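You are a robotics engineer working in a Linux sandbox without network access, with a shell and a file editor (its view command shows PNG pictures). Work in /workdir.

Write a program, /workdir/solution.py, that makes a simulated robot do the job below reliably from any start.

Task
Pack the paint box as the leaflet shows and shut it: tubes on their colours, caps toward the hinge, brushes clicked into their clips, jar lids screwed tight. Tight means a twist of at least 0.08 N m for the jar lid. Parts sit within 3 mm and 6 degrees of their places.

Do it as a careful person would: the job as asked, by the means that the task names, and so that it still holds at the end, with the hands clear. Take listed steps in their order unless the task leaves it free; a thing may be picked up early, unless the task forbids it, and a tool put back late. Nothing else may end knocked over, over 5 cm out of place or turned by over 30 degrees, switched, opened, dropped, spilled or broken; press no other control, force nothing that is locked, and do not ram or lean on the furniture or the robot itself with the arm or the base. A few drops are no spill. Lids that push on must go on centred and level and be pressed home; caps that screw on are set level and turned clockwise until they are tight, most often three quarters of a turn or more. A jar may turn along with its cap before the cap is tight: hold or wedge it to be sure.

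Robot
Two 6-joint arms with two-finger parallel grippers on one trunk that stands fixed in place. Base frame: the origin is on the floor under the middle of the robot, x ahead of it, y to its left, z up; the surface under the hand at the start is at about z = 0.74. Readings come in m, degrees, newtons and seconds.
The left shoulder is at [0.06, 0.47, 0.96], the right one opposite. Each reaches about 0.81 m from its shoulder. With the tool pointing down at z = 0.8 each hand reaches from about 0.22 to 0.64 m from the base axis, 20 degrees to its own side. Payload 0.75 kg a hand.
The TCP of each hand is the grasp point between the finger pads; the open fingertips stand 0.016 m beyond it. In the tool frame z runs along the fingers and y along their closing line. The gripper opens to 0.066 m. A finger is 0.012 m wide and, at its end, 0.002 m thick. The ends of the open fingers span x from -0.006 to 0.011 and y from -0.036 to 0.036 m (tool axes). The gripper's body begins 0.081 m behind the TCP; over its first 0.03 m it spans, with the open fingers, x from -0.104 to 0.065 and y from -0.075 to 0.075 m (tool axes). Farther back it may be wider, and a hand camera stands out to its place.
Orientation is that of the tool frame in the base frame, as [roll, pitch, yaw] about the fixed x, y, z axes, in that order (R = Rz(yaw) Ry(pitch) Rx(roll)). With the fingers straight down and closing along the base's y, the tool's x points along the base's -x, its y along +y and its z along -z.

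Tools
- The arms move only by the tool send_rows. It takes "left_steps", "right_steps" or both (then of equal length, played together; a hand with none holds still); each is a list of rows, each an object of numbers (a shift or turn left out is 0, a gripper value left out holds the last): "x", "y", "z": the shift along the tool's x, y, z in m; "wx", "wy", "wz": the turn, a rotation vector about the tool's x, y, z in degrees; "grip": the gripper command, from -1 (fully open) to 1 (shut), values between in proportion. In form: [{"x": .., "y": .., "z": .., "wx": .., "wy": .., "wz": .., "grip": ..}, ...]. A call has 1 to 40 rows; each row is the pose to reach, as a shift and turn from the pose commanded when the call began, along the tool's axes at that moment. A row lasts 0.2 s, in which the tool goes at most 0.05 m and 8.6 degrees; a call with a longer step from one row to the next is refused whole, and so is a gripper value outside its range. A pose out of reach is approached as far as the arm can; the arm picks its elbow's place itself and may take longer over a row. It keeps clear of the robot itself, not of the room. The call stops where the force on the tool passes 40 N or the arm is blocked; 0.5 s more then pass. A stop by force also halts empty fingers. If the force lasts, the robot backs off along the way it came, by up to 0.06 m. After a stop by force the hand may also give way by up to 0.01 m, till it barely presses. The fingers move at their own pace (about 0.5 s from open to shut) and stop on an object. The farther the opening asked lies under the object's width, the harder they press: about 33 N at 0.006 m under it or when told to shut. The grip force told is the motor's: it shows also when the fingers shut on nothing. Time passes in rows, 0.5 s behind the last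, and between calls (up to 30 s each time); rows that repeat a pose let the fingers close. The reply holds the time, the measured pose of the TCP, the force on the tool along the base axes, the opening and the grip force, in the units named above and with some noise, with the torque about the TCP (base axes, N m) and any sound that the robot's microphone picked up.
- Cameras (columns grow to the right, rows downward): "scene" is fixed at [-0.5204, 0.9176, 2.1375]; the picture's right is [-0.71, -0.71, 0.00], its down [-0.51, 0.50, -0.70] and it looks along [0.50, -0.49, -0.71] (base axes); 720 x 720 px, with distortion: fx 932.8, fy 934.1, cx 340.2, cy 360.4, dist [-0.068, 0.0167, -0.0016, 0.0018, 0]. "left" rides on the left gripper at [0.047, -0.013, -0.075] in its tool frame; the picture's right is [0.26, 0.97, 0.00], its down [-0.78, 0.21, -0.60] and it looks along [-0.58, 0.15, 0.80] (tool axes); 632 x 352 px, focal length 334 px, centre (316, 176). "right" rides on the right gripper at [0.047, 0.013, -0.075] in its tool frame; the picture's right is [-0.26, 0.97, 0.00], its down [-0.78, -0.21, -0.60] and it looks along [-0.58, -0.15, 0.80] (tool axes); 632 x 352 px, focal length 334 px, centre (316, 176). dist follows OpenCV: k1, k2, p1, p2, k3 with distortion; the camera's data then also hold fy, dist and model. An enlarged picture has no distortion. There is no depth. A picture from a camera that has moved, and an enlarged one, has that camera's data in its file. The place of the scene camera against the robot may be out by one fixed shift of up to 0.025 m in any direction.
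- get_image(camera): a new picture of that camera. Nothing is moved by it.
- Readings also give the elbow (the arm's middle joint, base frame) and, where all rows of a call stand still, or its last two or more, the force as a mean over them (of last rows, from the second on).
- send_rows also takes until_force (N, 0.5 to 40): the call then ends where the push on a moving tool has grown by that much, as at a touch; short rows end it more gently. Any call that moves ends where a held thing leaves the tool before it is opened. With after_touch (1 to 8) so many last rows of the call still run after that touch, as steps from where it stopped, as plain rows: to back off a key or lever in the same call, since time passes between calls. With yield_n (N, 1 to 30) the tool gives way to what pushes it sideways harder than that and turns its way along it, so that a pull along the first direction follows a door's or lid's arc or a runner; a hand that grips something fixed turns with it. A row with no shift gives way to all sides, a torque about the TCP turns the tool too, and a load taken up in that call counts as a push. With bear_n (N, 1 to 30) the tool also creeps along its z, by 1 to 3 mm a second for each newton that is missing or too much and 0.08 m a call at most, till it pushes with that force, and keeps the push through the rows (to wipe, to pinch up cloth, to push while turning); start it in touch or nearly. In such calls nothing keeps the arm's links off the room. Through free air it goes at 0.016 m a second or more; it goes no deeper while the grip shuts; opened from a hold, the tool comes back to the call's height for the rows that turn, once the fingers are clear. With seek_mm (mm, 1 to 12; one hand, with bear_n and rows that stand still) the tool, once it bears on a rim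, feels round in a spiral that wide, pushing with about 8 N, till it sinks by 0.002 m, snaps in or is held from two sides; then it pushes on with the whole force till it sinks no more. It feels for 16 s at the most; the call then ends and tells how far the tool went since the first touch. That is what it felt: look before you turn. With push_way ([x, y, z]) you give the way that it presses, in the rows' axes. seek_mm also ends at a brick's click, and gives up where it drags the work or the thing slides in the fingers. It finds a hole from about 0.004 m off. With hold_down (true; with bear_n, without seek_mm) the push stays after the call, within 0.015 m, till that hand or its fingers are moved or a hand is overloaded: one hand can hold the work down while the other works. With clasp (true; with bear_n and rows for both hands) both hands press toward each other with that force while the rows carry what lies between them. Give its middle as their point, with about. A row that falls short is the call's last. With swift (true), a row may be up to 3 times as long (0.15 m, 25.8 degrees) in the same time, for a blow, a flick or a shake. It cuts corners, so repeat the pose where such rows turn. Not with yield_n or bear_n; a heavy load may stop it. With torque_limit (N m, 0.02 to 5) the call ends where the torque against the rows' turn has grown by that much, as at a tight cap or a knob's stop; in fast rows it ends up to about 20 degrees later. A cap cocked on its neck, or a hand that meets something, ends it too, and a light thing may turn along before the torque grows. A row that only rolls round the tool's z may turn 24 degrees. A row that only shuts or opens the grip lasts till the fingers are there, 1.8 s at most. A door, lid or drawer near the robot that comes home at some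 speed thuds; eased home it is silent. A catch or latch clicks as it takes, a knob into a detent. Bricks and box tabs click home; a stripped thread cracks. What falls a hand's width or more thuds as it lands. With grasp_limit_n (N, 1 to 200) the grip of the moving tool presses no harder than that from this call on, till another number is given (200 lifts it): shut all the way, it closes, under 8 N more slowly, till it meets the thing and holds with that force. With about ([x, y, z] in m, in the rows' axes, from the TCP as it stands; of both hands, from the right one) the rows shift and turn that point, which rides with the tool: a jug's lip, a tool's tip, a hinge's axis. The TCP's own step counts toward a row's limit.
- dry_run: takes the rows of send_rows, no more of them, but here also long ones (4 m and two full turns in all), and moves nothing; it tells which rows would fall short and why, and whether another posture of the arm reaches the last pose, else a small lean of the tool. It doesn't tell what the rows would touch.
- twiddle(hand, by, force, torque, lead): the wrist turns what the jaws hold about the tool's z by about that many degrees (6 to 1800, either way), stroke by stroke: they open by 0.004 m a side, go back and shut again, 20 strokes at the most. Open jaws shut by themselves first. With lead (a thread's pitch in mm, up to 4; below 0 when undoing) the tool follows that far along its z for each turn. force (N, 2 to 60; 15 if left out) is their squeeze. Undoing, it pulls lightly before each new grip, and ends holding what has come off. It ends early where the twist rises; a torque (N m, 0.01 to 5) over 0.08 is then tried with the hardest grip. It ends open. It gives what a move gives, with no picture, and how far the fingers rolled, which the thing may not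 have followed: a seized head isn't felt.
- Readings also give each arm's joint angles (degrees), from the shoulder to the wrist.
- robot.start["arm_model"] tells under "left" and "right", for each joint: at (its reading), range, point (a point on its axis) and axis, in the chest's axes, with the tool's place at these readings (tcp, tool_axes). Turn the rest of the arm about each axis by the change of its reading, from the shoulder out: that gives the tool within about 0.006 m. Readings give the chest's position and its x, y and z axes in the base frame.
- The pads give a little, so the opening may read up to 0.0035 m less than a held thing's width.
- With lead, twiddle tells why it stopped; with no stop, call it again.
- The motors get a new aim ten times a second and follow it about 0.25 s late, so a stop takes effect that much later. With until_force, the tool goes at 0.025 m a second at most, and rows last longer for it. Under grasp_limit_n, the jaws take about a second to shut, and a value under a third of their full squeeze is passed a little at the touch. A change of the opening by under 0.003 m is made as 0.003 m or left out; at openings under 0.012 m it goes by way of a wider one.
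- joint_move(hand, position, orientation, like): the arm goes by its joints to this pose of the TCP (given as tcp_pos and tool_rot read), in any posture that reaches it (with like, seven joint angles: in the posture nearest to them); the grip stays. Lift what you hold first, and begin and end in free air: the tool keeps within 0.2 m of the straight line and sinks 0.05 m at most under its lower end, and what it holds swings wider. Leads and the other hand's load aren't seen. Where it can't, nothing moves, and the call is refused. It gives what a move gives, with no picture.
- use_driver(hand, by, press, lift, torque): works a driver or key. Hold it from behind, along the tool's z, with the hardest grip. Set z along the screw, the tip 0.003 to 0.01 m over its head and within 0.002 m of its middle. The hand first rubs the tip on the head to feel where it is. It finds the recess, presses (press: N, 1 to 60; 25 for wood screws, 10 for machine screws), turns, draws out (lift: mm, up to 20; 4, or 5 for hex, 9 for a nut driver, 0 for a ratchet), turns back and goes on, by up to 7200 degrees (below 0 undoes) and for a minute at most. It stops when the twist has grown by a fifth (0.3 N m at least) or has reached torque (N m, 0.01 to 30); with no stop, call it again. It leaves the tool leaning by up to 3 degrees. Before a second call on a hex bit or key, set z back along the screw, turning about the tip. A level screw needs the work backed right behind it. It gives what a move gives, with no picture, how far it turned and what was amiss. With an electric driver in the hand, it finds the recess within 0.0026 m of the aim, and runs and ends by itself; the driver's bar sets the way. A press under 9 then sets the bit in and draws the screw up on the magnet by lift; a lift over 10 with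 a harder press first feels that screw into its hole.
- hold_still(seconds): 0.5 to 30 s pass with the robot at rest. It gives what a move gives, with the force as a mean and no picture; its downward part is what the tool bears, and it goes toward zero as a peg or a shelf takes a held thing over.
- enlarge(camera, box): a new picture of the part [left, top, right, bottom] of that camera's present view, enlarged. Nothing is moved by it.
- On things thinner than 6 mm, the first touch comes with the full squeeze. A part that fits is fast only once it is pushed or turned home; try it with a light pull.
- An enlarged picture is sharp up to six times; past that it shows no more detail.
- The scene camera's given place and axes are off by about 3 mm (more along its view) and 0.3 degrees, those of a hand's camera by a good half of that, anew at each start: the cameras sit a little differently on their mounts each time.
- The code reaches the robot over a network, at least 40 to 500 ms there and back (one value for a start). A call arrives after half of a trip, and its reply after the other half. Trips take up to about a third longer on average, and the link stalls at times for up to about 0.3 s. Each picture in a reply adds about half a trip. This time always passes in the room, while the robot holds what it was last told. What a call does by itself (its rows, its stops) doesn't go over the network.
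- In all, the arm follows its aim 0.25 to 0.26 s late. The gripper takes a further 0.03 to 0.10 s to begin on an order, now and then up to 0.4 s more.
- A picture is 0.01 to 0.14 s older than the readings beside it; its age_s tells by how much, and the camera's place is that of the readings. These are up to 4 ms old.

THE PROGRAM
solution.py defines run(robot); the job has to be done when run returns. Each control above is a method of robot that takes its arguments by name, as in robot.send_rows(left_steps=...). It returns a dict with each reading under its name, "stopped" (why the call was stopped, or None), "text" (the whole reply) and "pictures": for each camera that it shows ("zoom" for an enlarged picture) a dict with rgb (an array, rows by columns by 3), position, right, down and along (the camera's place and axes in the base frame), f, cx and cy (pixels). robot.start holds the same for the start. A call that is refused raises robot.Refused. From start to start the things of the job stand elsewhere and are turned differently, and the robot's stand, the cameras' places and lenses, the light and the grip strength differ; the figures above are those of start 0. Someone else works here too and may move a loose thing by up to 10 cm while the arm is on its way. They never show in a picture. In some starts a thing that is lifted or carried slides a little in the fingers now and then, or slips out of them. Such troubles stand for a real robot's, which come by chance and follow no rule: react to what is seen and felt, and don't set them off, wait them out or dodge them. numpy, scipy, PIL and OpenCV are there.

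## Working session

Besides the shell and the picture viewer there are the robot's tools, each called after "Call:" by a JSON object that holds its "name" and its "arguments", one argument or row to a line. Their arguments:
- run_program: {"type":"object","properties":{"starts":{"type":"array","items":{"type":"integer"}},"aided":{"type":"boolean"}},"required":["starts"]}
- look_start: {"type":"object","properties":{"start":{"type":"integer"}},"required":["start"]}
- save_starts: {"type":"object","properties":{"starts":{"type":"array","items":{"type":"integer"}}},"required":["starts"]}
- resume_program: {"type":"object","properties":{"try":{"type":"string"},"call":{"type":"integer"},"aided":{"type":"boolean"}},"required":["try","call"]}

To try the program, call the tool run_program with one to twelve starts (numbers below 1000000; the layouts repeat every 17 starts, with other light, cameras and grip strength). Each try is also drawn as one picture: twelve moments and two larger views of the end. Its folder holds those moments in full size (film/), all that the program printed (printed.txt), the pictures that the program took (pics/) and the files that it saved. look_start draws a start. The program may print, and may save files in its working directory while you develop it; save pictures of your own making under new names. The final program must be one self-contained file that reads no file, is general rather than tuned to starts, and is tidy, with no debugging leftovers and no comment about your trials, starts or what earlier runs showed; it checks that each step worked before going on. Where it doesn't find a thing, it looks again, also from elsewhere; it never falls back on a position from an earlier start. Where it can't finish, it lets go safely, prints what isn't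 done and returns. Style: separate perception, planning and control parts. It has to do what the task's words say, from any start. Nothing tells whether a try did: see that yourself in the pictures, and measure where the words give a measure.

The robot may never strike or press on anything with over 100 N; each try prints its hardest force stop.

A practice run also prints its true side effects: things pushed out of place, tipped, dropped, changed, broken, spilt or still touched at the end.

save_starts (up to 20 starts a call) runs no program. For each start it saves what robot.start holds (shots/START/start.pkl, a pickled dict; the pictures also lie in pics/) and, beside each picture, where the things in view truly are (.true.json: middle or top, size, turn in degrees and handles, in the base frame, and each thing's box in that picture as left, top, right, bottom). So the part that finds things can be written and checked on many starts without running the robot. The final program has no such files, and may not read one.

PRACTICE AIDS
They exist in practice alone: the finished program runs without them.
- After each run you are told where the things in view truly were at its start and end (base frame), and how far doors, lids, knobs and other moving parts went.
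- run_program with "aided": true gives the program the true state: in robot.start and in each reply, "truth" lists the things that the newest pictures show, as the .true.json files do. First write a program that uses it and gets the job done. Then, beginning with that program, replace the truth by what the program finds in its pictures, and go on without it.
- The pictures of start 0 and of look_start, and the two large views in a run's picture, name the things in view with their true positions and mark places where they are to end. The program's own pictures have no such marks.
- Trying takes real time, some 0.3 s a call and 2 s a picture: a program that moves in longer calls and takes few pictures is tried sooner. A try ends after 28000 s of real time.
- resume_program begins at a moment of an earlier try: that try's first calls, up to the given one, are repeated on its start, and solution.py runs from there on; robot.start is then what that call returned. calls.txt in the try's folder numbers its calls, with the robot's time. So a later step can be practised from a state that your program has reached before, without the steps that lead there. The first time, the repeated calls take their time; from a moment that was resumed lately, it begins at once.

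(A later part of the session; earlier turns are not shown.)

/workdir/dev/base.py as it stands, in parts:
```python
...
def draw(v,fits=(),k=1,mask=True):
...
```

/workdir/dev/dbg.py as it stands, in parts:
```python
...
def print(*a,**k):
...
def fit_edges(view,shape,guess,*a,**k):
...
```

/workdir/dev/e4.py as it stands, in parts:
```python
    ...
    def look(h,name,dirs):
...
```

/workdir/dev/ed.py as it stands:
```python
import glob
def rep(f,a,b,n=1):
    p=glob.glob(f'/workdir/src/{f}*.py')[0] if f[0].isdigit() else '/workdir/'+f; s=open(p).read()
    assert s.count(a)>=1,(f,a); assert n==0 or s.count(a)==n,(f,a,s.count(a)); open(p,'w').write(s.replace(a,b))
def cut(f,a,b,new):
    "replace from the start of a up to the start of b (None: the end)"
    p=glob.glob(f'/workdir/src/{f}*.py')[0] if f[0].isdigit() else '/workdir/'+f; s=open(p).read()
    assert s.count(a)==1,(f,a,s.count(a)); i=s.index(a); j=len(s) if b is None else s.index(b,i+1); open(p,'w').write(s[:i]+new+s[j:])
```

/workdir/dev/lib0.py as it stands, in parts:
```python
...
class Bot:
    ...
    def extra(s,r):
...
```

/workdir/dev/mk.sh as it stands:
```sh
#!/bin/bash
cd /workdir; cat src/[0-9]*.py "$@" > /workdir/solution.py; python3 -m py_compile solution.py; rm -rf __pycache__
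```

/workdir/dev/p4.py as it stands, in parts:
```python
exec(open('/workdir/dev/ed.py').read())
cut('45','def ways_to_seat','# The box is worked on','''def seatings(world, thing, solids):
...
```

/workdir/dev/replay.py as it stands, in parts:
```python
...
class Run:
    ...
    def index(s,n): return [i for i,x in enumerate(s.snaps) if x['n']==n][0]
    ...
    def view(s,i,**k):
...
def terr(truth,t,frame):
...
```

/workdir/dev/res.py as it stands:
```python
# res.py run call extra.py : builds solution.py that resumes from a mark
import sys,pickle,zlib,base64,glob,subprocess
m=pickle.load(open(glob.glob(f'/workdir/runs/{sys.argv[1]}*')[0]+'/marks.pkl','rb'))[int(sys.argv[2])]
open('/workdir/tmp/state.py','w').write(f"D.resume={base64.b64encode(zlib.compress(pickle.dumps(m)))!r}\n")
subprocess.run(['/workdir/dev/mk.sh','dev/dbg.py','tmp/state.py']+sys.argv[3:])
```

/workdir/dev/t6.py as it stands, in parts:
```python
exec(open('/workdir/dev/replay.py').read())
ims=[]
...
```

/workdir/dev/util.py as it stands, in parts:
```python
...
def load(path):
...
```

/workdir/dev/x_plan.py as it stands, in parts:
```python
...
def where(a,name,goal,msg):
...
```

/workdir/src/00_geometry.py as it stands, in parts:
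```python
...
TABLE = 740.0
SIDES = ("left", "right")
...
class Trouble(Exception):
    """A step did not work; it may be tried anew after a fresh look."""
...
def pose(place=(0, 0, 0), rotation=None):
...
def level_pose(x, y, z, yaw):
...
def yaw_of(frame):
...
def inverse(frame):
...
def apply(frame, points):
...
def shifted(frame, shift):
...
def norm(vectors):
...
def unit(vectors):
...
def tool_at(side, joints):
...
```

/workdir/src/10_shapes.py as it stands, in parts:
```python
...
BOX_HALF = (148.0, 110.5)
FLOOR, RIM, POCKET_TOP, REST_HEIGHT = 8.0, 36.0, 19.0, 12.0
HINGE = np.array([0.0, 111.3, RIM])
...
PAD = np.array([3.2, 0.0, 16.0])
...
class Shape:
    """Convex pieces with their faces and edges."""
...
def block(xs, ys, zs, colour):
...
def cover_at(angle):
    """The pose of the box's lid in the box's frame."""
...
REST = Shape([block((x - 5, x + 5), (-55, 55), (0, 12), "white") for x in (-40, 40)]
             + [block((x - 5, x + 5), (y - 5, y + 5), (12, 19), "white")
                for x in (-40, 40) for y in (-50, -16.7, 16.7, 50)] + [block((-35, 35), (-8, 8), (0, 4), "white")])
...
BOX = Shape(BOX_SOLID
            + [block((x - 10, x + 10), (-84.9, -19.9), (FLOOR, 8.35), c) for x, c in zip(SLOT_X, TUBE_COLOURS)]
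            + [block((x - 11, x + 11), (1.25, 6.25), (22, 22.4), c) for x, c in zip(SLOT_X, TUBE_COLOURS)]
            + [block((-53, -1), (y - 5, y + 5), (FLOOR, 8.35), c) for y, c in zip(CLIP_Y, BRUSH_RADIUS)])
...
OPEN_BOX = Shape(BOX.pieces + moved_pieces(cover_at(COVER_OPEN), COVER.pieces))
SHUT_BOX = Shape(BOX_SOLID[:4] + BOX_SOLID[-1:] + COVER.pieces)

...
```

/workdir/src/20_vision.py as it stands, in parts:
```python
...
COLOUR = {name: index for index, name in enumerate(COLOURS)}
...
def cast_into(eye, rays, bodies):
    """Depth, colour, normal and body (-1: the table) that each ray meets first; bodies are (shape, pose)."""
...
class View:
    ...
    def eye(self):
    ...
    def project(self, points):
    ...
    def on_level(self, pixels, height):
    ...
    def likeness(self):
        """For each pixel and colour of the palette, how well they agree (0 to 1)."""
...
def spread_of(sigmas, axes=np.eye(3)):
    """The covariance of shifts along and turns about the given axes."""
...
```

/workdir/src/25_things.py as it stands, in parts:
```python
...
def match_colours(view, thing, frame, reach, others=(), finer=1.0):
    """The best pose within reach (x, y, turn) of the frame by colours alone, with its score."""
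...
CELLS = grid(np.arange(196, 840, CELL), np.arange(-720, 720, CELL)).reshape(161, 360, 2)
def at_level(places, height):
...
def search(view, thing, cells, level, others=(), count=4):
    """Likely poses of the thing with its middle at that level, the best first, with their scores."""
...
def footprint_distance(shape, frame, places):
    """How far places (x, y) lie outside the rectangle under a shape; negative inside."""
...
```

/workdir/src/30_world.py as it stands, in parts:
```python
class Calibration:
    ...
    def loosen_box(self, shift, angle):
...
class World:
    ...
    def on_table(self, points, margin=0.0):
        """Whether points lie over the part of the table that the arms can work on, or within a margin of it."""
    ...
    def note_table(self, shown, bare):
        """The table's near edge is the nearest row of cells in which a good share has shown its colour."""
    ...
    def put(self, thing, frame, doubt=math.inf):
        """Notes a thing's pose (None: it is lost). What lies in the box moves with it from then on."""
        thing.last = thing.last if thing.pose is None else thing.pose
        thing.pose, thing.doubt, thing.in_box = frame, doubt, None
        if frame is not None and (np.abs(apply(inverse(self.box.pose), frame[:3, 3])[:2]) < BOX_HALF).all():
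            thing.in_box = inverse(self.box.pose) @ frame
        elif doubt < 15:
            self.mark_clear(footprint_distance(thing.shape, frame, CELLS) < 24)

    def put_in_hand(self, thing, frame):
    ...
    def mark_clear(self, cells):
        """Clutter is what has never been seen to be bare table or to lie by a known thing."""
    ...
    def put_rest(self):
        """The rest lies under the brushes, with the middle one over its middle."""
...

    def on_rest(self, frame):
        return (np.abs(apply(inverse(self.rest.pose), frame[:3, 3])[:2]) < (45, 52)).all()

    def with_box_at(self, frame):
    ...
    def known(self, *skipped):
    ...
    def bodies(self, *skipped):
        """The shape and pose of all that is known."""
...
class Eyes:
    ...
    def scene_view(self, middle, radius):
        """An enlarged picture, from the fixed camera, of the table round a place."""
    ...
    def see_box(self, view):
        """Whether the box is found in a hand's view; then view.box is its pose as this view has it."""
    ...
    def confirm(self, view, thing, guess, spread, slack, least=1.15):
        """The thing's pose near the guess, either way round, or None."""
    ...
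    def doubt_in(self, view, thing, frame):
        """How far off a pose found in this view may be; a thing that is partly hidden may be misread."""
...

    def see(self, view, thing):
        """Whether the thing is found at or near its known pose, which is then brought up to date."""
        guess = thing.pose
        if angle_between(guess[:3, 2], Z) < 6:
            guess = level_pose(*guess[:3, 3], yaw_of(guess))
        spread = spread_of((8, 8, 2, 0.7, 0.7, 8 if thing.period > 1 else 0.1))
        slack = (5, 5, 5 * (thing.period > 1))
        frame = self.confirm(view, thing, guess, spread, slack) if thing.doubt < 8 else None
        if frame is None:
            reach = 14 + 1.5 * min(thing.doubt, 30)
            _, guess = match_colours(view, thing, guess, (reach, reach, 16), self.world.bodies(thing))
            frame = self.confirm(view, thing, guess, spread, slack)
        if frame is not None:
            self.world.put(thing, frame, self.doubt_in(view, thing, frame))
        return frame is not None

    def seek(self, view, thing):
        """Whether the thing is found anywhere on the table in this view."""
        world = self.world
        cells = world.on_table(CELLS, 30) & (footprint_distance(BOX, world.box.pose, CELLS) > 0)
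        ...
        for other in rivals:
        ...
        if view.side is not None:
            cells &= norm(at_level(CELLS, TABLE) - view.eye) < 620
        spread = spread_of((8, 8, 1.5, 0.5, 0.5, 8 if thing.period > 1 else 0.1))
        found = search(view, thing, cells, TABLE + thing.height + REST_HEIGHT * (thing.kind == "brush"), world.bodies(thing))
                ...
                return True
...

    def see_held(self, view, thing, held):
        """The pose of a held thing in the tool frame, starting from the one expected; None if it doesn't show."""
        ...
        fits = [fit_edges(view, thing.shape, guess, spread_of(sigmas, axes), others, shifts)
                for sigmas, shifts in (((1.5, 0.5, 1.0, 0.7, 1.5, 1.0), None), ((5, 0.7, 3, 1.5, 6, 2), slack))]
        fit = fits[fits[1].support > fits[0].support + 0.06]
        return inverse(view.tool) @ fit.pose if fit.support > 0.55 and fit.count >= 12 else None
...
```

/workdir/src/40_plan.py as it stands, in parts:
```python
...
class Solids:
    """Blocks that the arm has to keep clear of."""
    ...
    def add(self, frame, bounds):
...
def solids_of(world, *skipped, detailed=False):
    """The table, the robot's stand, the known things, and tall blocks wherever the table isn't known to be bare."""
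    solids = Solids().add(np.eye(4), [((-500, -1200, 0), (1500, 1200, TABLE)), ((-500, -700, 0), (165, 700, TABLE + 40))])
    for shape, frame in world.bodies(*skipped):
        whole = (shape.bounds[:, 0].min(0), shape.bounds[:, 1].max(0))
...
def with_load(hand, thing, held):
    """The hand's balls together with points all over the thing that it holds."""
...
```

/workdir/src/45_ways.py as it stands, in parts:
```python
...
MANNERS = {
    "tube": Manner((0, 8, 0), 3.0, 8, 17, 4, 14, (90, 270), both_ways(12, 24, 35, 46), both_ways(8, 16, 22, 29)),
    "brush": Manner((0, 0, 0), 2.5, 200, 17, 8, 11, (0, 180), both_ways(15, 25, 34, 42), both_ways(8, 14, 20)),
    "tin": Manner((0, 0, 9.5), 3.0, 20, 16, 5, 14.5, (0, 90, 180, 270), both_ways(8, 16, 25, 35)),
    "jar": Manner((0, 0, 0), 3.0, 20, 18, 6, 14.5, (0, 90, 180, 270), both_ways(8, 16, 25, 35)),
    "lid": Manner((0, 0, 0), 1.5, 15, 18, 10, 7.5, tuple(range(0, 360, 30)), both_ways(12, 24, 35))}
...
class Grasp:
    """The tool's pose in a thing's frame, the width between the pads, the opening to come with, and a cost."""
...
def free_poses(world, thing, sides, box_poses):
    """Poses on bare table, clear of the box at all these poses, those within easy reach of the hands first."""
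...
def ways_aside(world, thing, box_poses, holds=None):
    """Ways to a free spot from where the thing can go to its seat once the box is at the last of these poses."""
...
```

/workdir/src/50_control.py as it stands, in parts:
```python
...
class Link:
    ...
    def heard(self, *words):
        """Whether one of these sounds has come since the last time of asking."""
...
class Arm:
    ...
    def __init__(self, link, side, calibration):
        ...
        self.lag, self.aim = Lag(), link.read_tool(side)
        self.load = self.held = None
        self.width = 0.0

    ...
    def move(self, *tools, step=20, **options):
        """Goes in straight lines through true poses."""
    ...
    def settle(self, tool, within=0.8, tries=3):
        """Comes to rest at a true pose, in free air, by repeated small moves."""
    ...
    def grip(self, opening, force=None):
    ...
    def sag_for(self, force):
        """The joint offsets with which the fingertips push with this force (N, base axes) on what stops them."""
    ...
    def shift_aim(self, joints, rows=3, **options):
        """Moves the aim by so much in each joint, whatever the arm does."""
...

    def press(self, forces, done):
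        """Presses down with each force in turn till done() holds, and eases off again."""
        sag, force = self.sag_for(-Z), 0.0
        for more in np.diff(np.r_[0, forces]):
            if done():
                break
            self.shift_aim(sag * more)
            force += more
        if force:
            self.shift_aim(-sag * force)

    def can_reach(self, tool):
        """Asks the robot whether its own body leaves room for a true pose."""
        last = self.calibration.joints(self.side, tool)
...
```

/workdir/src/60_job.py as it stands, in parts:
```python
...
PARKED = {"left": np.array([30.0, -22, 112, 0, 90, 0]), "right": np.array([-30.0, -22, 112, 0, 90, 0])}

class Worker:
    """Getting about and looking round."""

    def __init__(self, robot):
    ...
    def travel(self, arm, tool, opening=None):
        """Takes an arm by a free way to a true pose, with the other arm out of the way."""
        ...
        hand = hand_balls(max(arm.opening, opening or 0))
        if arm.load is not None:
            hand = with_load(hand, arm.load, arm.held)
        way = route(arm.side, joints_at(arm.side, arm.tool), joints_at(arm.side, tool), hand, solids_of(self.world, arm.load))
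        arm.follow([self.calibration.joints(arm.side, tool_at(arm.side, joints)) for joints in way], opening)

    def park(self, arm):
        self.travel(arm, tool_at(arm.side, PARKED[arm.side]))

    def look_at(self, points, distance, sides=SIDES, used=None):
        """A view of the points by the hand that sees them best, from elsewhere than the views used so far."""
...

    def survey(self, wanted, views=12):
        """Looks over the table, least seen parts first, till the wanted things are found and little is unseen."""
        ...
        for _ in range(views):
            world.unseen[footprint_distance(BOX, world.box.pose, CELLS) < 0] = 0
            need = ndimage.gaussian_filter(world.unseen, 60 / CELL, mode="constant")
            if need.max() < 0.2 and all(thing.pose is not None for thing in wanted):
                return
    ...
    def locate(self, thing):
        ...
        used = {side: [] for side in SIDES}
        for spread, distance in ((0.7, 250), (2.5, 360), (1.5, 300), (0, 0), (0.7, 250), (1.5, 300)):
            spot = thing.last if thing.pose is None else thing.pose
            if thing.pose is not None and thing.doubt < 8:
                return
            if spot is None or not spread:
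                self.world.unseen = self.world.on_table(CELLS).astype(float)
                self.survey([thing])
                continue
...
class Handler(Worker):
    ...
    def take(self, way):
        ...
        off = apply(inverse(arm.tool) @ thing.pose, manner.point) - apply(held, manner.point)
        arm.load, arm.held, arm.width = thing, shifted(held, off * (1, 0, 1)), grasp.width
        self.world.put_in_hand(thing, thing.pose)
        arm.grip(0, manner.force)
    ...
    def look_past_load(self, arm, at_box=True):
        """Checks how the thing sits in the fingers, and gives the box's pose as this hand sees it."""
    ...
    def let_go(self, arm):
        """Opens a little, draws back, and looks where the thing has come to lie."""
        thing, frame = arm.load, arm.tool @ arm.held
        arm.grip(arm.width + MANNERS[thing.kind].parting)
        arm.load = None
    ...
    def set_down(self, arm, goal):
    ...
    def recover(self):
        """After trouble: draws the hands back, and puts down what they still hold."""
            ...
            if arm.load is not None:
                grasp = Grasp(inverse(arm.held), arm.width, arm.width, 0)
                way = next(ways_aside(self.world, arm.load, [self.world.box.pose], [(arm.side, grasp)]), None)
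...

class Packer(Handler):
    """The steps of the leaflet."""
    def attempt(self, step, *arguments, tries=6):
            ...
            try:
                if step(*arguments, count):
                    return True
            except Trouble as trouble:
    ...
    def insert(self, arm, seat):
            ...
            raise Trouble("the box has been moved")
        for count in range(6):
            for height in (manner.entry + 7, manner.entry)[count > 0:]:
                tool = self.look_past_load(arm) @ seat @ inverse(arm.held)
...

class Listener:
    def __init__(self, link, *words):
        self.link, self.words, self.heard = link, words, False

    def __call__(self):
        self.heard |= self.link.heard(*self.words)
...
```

View /workdir/tmp/a.png

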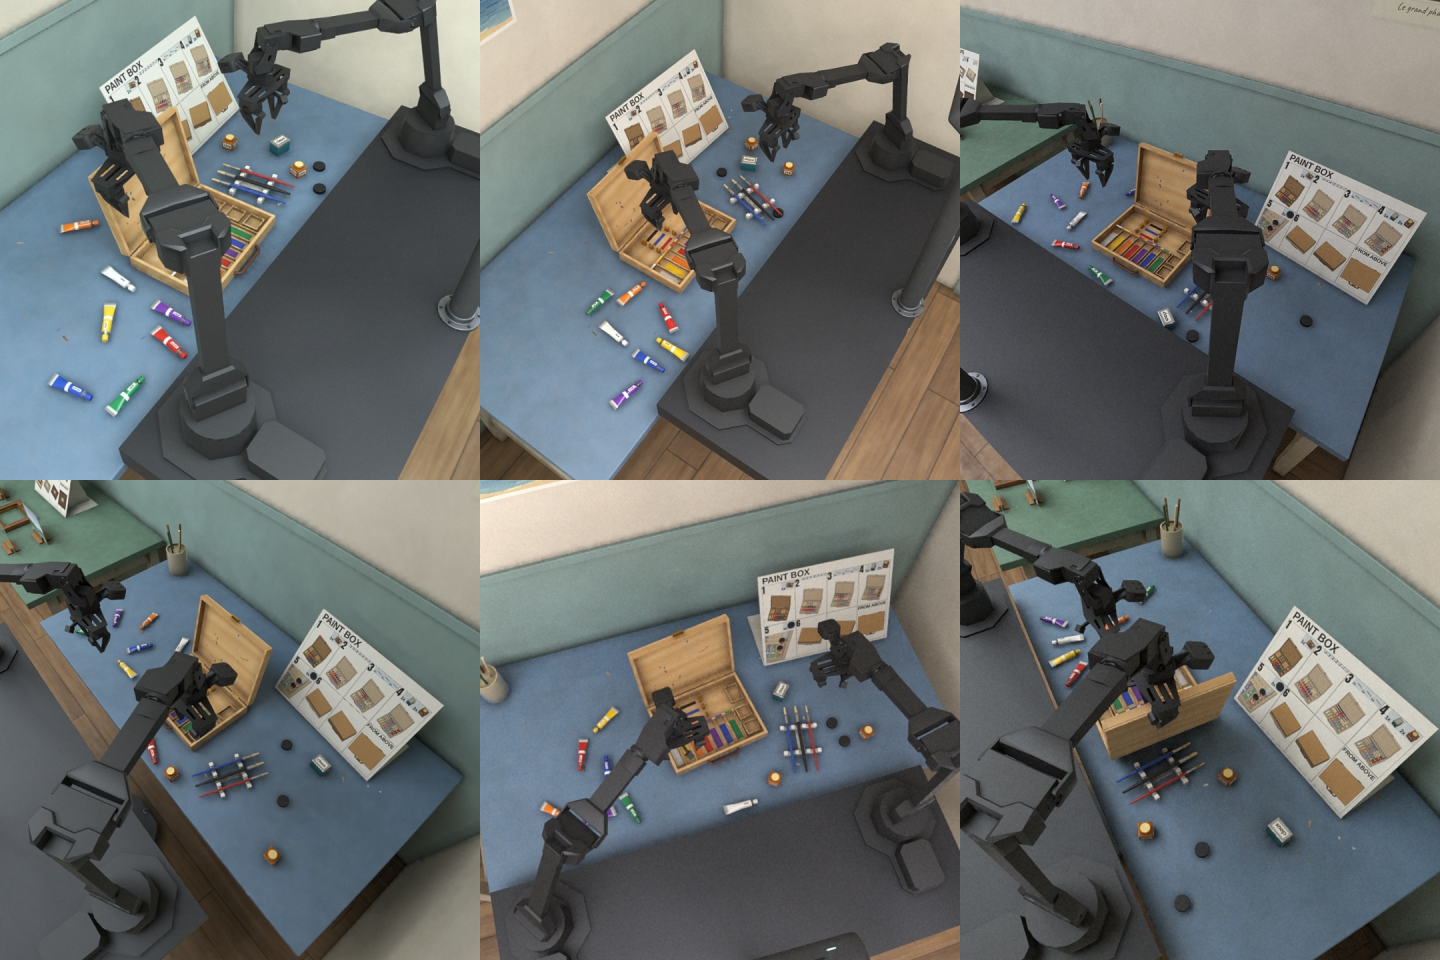

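```bash
cd /workdir
cat > tmp/e.py <<'EOF'
exec(open('/workdir/dev/ed.py').read())
rep('40','''    """The table, the robot's stand, the known things, and tall blocks wherever the table isn't known to be bare."""
    solids = Solids().add(np.eye(4), [((-500, -1200, 0), (1500, 1200, TABLE)), ((-500, -700, 0), (165, 700, TABLE + 40))])
''','''    """The room, the known things, and tall blocks wherever the table isn't known to be bare."""
    table, stand = ((-500, -1200, 0), (1500, 1200, TABLE)), ((-500, -700, 0), (165, 700, TABLE + 40))
    beyond = [((-500, low, 0), (1500, low + 400, 2000)) for low in (-1180, 800)]
    solids = Solids().add(np.eye(4), [table, stand, ((world.edge + 690, -900, 0), (1500, 900, 2000))] + beyond)
''')
rep('30','''            self.mark_clear(footprint_distance(thing.shape, frame, CELLS) < 24)
''','''            near = footprint_distance(thing.shape, frame, CELLS) < 24
            self.unseen[near] = 0
            self.mark_clear(near)
''')
rep('30','''    def on_rest(self, frame):
        return (np.abs(apply(inverse(self.rest.pose), frame[:3, 3])[:2]) < (45, 52)).all()
''','''    def level_of(self, thing, frame):
        """The height of a thing's middle by what it lies on at that place; None if it is astray in the box."""
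        place = apply(inverse(self.box.pose), frame[:3, 3])
        if (np.abs(place[:2]) < BOX_HALF).all():
            seated = norm((place - thing.seat[:3, 3])[:2]) < 7
            return TABLE + thing.seat[2, 3] + LOOSE * (thing.kind == "lid" and not thing.packed) if seated else None
        on_rest = self.rest.pose is None or footprint_distance(REST, self.rest.pose, frame[:2, 3]) < 0
        return TABLE + thing.height + REST_HEIGHT * (thing.kind == "brush" and on_rest)
''')
rep('10','FLOOR, RIM, POCKET_TOP, REST_HEIGHT = 8.0, 36.0, 19.0, 12.0','FLOOR, RIM, POCKET_TOP, REST_HEIGHT, LOOSE = 8.0, 36.0, 19.0, 12.0, 2.5')
cut('30','    def see(self, view, thing)','    def seek(','''    def see(self, view, thing):
        """Whether the thing is found at or near its known pose, which is then brought up to date."""
        guess, level = thing.pose, self.world.level_of(thing, thing.pose)
        turns = 8 if thing.period > 1 else 0.1
        if level is None:
            spread = spread_of((8, 8, 2, 3, 3, turns))
        else:
            guess, spread = level_pose(*guess[:2, 3], level, yaw_of(guess)), spread_of((8, 8, 0.1, 0.2, 0.2, turns))
        slack = (5, 5, 5 * (thing.period > 1))
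        frame = self.confirm(view, thing, guess, spread, slack) if thing.doubt < 8 else None
        if frame is None:
            reach = 14 + 1.5 * min(thing.doubt, 30)
            _, guess = match_colours(view, thing, guess, (reach, reach, 16), self.world.bodies(thing))
            frame = self.confirm(view, thing, guess, spread, slack)
        if frame is not None:
            self.world.put(thing, frame, self.doubt_in(view, thing, frame))
        return frame is not None

''')
cut('30','        spread = spread_of((8, 8, 1.5, 0.5, 0.5,','    def see_held(','''        spread = spread_of((8, 8, 0.5, 0.3, 0.3, 8 if thing.period > 1 else 0.1))
        level = TABLE + thing.height + REST_HEIGHT * (thing.kind == "brush")
        for score, guess in search(view, thing, cells, level, world.bodies(thing)):
            guess = pose(view.on_level(view.project(guess[None, :3, 3]), world.level_of(thing, guess) or level)[0],
                         guess[:3, :3])
            frame = self.confirm(view, thing, guess, spread, (4, 4, 5 * (thing.period > 1)), 1.3) if score > 0.33 else None
            if frame is not None and all(footprint_distance(o.shape, o.pose, frame[:2, 3]) > 4 for o in rivals):
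                self.world.put(thing, frame, self.doubt_in(view, thing, frame))
                return True
        return False

    def see_bare_table(self, view):
        """Notes where the table is bare; gives the cells that the view shows and those of them that are bare."""
        points, box = at_level(CELLS, TABLE), self.world.box.pose
        rows, columns = view.index(view.project(points))
        shown = (view.free[rows, columns] > 0) & (norm(points - view.eye) < (750 if view.side else math.inf))
        hiding = [(BOX_HULL, box), (COVER_HULL, box @ cover_at(self.world.cover))]
        shown[shown] = cast_into(view.eye, unit(points[shown] - view.eye), hiding)[3] < 0
        bare = shown & (view.likeness()[COLOUR["table"], rows, columns] > 0.4)
        self.world.note_table(shown, bare)
        return shown, bare

    def take_stock(self, view):
        """Looks for everything in a view from high up. Small patches amid bare table stay worth another look."""
        world = self.world
        if view.side is not None:
            self.see_box(view)
        shown, bare = self.see_bare_table(view)
        for thing in world.parts:
            if thing.pose is None:
                self.seek(view, thing)
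            elif thing.in_box is None and thing.doubt > 12 and self.doubt_in(view, thing, thing.pose) < thing.doubt:
                if not self.see(view, thing):
                    world.put(thing, None)
                    self.seek(view, thing)
        if world.rest.pose is None:
            world.put_rest()
        inner = ndimage.binary_erosion(shown, iterations=4)
        world.unseen[inner] *= np.where(ndimage.binary_closing(bare, iterations=10), 0.6, 0.04)[inner]
        world.unseen[ndimage.binary_erosion(bare, iterations=2)] = 0

''')
rep('30','((1.5, 0.5, 1.0, 0.7, 1.5, 1.0), None), ((5, 0.7, 3, 1.5, 6, 2), slack)','((1.5, 0.5, 0.1, 0.2, 0.2, 0.7), None), ((5, 0.7, 2, 0.5, 5, 2), slack)')
rep('30','fits[1].support > fits[0].support + 0.06','fits[1].support > fits[0].support + 0.15')
rep('10','''SHUT_BOX =''','''BOX_HULL, COVER_HULL = (Shape([block((-148, 148), (-110.5, 110.5), zs, "wood")]) for zs in ((0, RIM), (RIM, 60)))
SHUT_BOX =''')
cut('50','    def press(self','    def can_reach','''    def press(self, forces, done):
        """Presses down with each force in turn till done() holds, and eases off again."""
        sag, applied = self.sag_for(-Z), 0.0
        for force in forces:
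            if done():
                break
            if self.shift_aim(sag * (force - applied), expect_stop=True)["stopped"]:
                return
            applied = force
        if applied:
            self.shift_aim(-sag * applied)

''')
rep('50','''        self.load = self.held = None
''','''        self.load = self.held = self.origin = None
''')
rep('60','''        if arm.load is not None:
            hand = with_load(hand, arm.load, arm.held)
''','''        if arm.load is not None:
            hand, opening = with_load(hand, arm.load, arm.held), None
''')
cut('60','    def survey(self','            world.unseen[footprint','''    def survey(self, wanted, views=8):
        """Looks over the table with the fixed camera, then with the hands at what is least seen,
        till the wanted things are found and little is unseen."""
        world, used = self.world, {side: [] for side in SIDES}
        world.unseen = world.on_table(CELLS).astype(float)
        for thing in world.known():
            world.put(thing, thing.pose, thing.doubt)
        for arm in self.arms.values():
            self.park(arm)
        for y in (290, -290):
            self.eyes.take_stock(self.eyes.scene_view((480, y), 330))
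        for _ in range(views):
''')
rep('60','''need.max() < 0.2 and all(thing.pose is not None for thing in wanted)''','''need.max() < 0.3 and all(thing.doubt < 15 for thing in wanted)''')
rep('60','''                self.world.unseen = self.world.on_table(CELLS).astype(float)
''','')
rep('60','''    def park(self, arm):
        self.travel(arm, tool_at(arm.side, PARKED[arm.side]))
''','''    def park(self, arm):
        if np.abs(arm.joints - PARKED[arm.side]).max() > 6:
            self.travel(arm, tool_at(arm.side, PARKED[arm.side]))
''')
rep('60','''        for spread, distance in ((0.7, 250), (2.5, 360), (1.5, 300), (0, 0), (0.7, 250), (1.5, 300)):
            spot = thing.last if thing.pose is None else thing.pose
            if thing.pose is not None and thing.doubt < 8:
''','''        for spread, distance in ((1, 280), (2.5, 360), (0, 0), (1, 280), (1.5, 320)):
            spot = thing.last if thing.pose is None else thing.pose
            if thing.doubt < (15 if thing.in_box is None else 8):
''')
rep('60','''        arm.load, arm.held, arm.width = thing, shifted(held, off * (1, 0, 1)), grasp.width
''','''        arm.load, arm.held, arm.width, arm.origin = thing, shifted(held, off * (1, 0, 1)), grasp.width, thing.pose
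''')
rep('60','arm.grip(arm.width + MANNERS[thing.kind].parting)','arm.grip(arm.opening + MANNERS[thing.kind].parting)')
cut('60','''                grasp = Grasp(inverse(arm.held)''','class Packer','''                self.set_down(arm, self.place_for_load(arm))

    def place_for_load(self, arm):
        """Where the held thing came from, if that was outside the box and is still free; else a free spot."""
        world, thing = self.world, arm.load
        if footprint_distance(OPEN_BOX, world.box.pose, apply(arm.origin, thing.shape.corners)[:, :2]).min() > 5:
            return arm.origin
        grasp = Grasp(inverse(arm.held), arm.width, arm.width, 0)
        way = next(ways_aside(world, thing, [world.box.pose], [(arm.side, grasp)]), None)
        return free_poses(world, thing, [arm.side], [world.box.pose])[0] if way is None else way.goal


''')
rep('60','''            try:
                if step(*arguments, count):''','''            try:
                if any(arm.load for arm in self.arms.values()):
                    self.recover()
                if step(*arguments, count):''')
cut('60','''        for count in range(6):
            for height in (manner.entry + 7''','class Listener','''        for count, nudge in enumerate(NUDGES):
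            for height in (manner.entry + 7, manner.entry)[count > 0:]:
                tool = self.look_past_load(arm) @ seat @ inverse(arm.held)
                tool = shifted(tool, tool[:3, :2] @ nudge * (1, 1, 0) * (1.5 if thing.kind == "brush" else 1))
                arm.settle(shifted(tool, Z * height))
            if self.lower(arm, tool):
                return self.let_go(arm)
            self.calibration.loosen_box(1, 0.3)
            arm.move(shifted(tool, Z * (manner.entry + 7)), step=8)
        raise Trouble(f"the {thing} doesn't go in")

    def lower(self, arm, tool):
        """Whether the held thing goes down into its seat. It is tried gently first, as it may meet a rim."""
        def off():
            return apply(arm.tool, PAD) - apply(tool, PAD)

        kind = arm.load.kind
        if kind == "brush":
            snapped = Listener(self.link, "snap")
            arm.move(shifted(tool, -Z), step=4, free=False)
            arm.press((4, 8, 13, 19, 26), lambda: snapped() or norm(off()[:2]) > 3.5)
            return snapped()
        probe, end = {"tube": (3, 0), "lid": (LOOSE + 1, LOOSE - 1)}.get(kind, (7.5, 0))
        arm.move(shifted(tool, Z * probe), step=4, free=False)
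        if off()[2] > probe + (1.9 if probe > 5 else 3):
            return False
        if kind == "tube":
            arm.settle(shifted(tool, Z * 2), within=1.2, tries=2)
        arm.move(shifted(tool, Z * end), step=3, free=False)
        return True


''')
rep('60','''        self.link, self.words, self.heard = link, words, False
''','''        self.link, self.words, self.heard = link, words, False
        link.heard()
''')
rep('60','''

class Worker:''','''NUDGES = ((0, 0), (0, 0), (1.3, 0), (-1.3, 0), (0, 1.1), (0, -1.1), (2.3, 0), (-2.3, 0))


class Worker:''')
EOF
python3 tmp/e.py
cat > dev/t8.py <<'EOF'
exec(open('/workdir/dev/replay.py').read())
R=Run('022*')
for n,k in ((62,0),(66,0),(88,0),(124,1),(174,9),(177,9),(313,10),(315,10),(333,10),(337,10),(339,10),(396,10),(464,11),(482,11),(506,13)):
    sn,w,e,v=R.view(R.index(n)); t=w.parts[k]
    if t.in_box is not None: e.see_box(v)
    fe=fit_edges
    ok=e.see(v,t); f=fit_edges(v,t.shape,t.pose,spread_of((8,8,.1,.2,.2,8)),w.bodies(t))
    print(n,t,ok,round(f.support,2),f.count,terr(sn['truth'],t,t.pose))
EOF
python3 dev/t8.py
```

```text
62 white tube True 0.96 145 [ 0.57 -0.29  0.35  0.19]
66 white tube True 0.84 232 [ 0.36 -0.13  0.36  0.22]
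88 white tube True 0.77 132 [-0.7  -0.71  0.52  0.5 ]
124 yellow tube True 0.94 208 [0.13 0.2  0.47 0.3 ]
174 black brush True 0.82 159 [-1.34 -0.12  0.48  0.14]
177 black brush True 0.81 215 [-1.96 -0.29  0.47 -0.06]
313 tin True 0.98 165 [ 0.03 -0.4  -0.04  0.34]
315 tin True 0.87 273 [-0.14 -0.53 -0.05  0.12]
333 tin True 0.67 137 [-1.19 -0.43 -0.03  0.42]
337 tin True 0.67 153 [ 0.3  -0.18  0.    0.14]
339 tin True 0.61 177 [ 0.58 -0.24 -0.04 -0.17]
396 tin True 0.66 122 [-1.05 -0.23 -0.04  0.32]
464 jar True 0.99 127 [-0.65 -0.94 -0.05  0.56]
482 jar True 0.78 129 [-0.55 -0.05 -0.03  0.46]
506 lid True 0.85 62 [-0.43 -0.16  0.49 -0.36]
```

```bash
cd /workdir && cat > dev/t8.py <<'EOF'
exec(open('/workdir/dev/replay.py').read())
R=Run('022*'); ims=[]
for n,k in ((174,9),(177,9),(183,9),(187,9),(333,10),(339,10)):
    sn,w,e,v=R.view(R.index(n)); t=w.parts[k]; fits=[]
    if n>180: print(e.see_box(v)); fits=[(BOX,v.box,w.bodies(w.box))]*(n<200)
    if n in(183,187):
        h=e.see_held(v,t,sn['held']['right'][1]); t.pose=v.tool@h; print(h[:3,3],sn['held']['right'][1][:3,3])
    else: e.see(v,t)
    im=draw(v,fits+[(t.shape,t.pose,w.bodies(t))],k=2,mask=False); ims.append(im[:,232:1032] if n<200 else im[:,232:1032])
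cv2.imwrite('tmp/a.png',cv2.resize(np.vstack([np.hstack(ims[k:k+2]) for k in (0,2,4)]),None,fx=.85,fy=.85,interpolation=cv2.INTER_AREA))
EOF
python3 dev/t8.py
```

```text
True
[ 3.18 -0.85 14.55] [ 4.01 -0.   14.55]
True
[ 2.99 -0.86 14.43] [ 3.02 -0.85 14.41]
True
True
```

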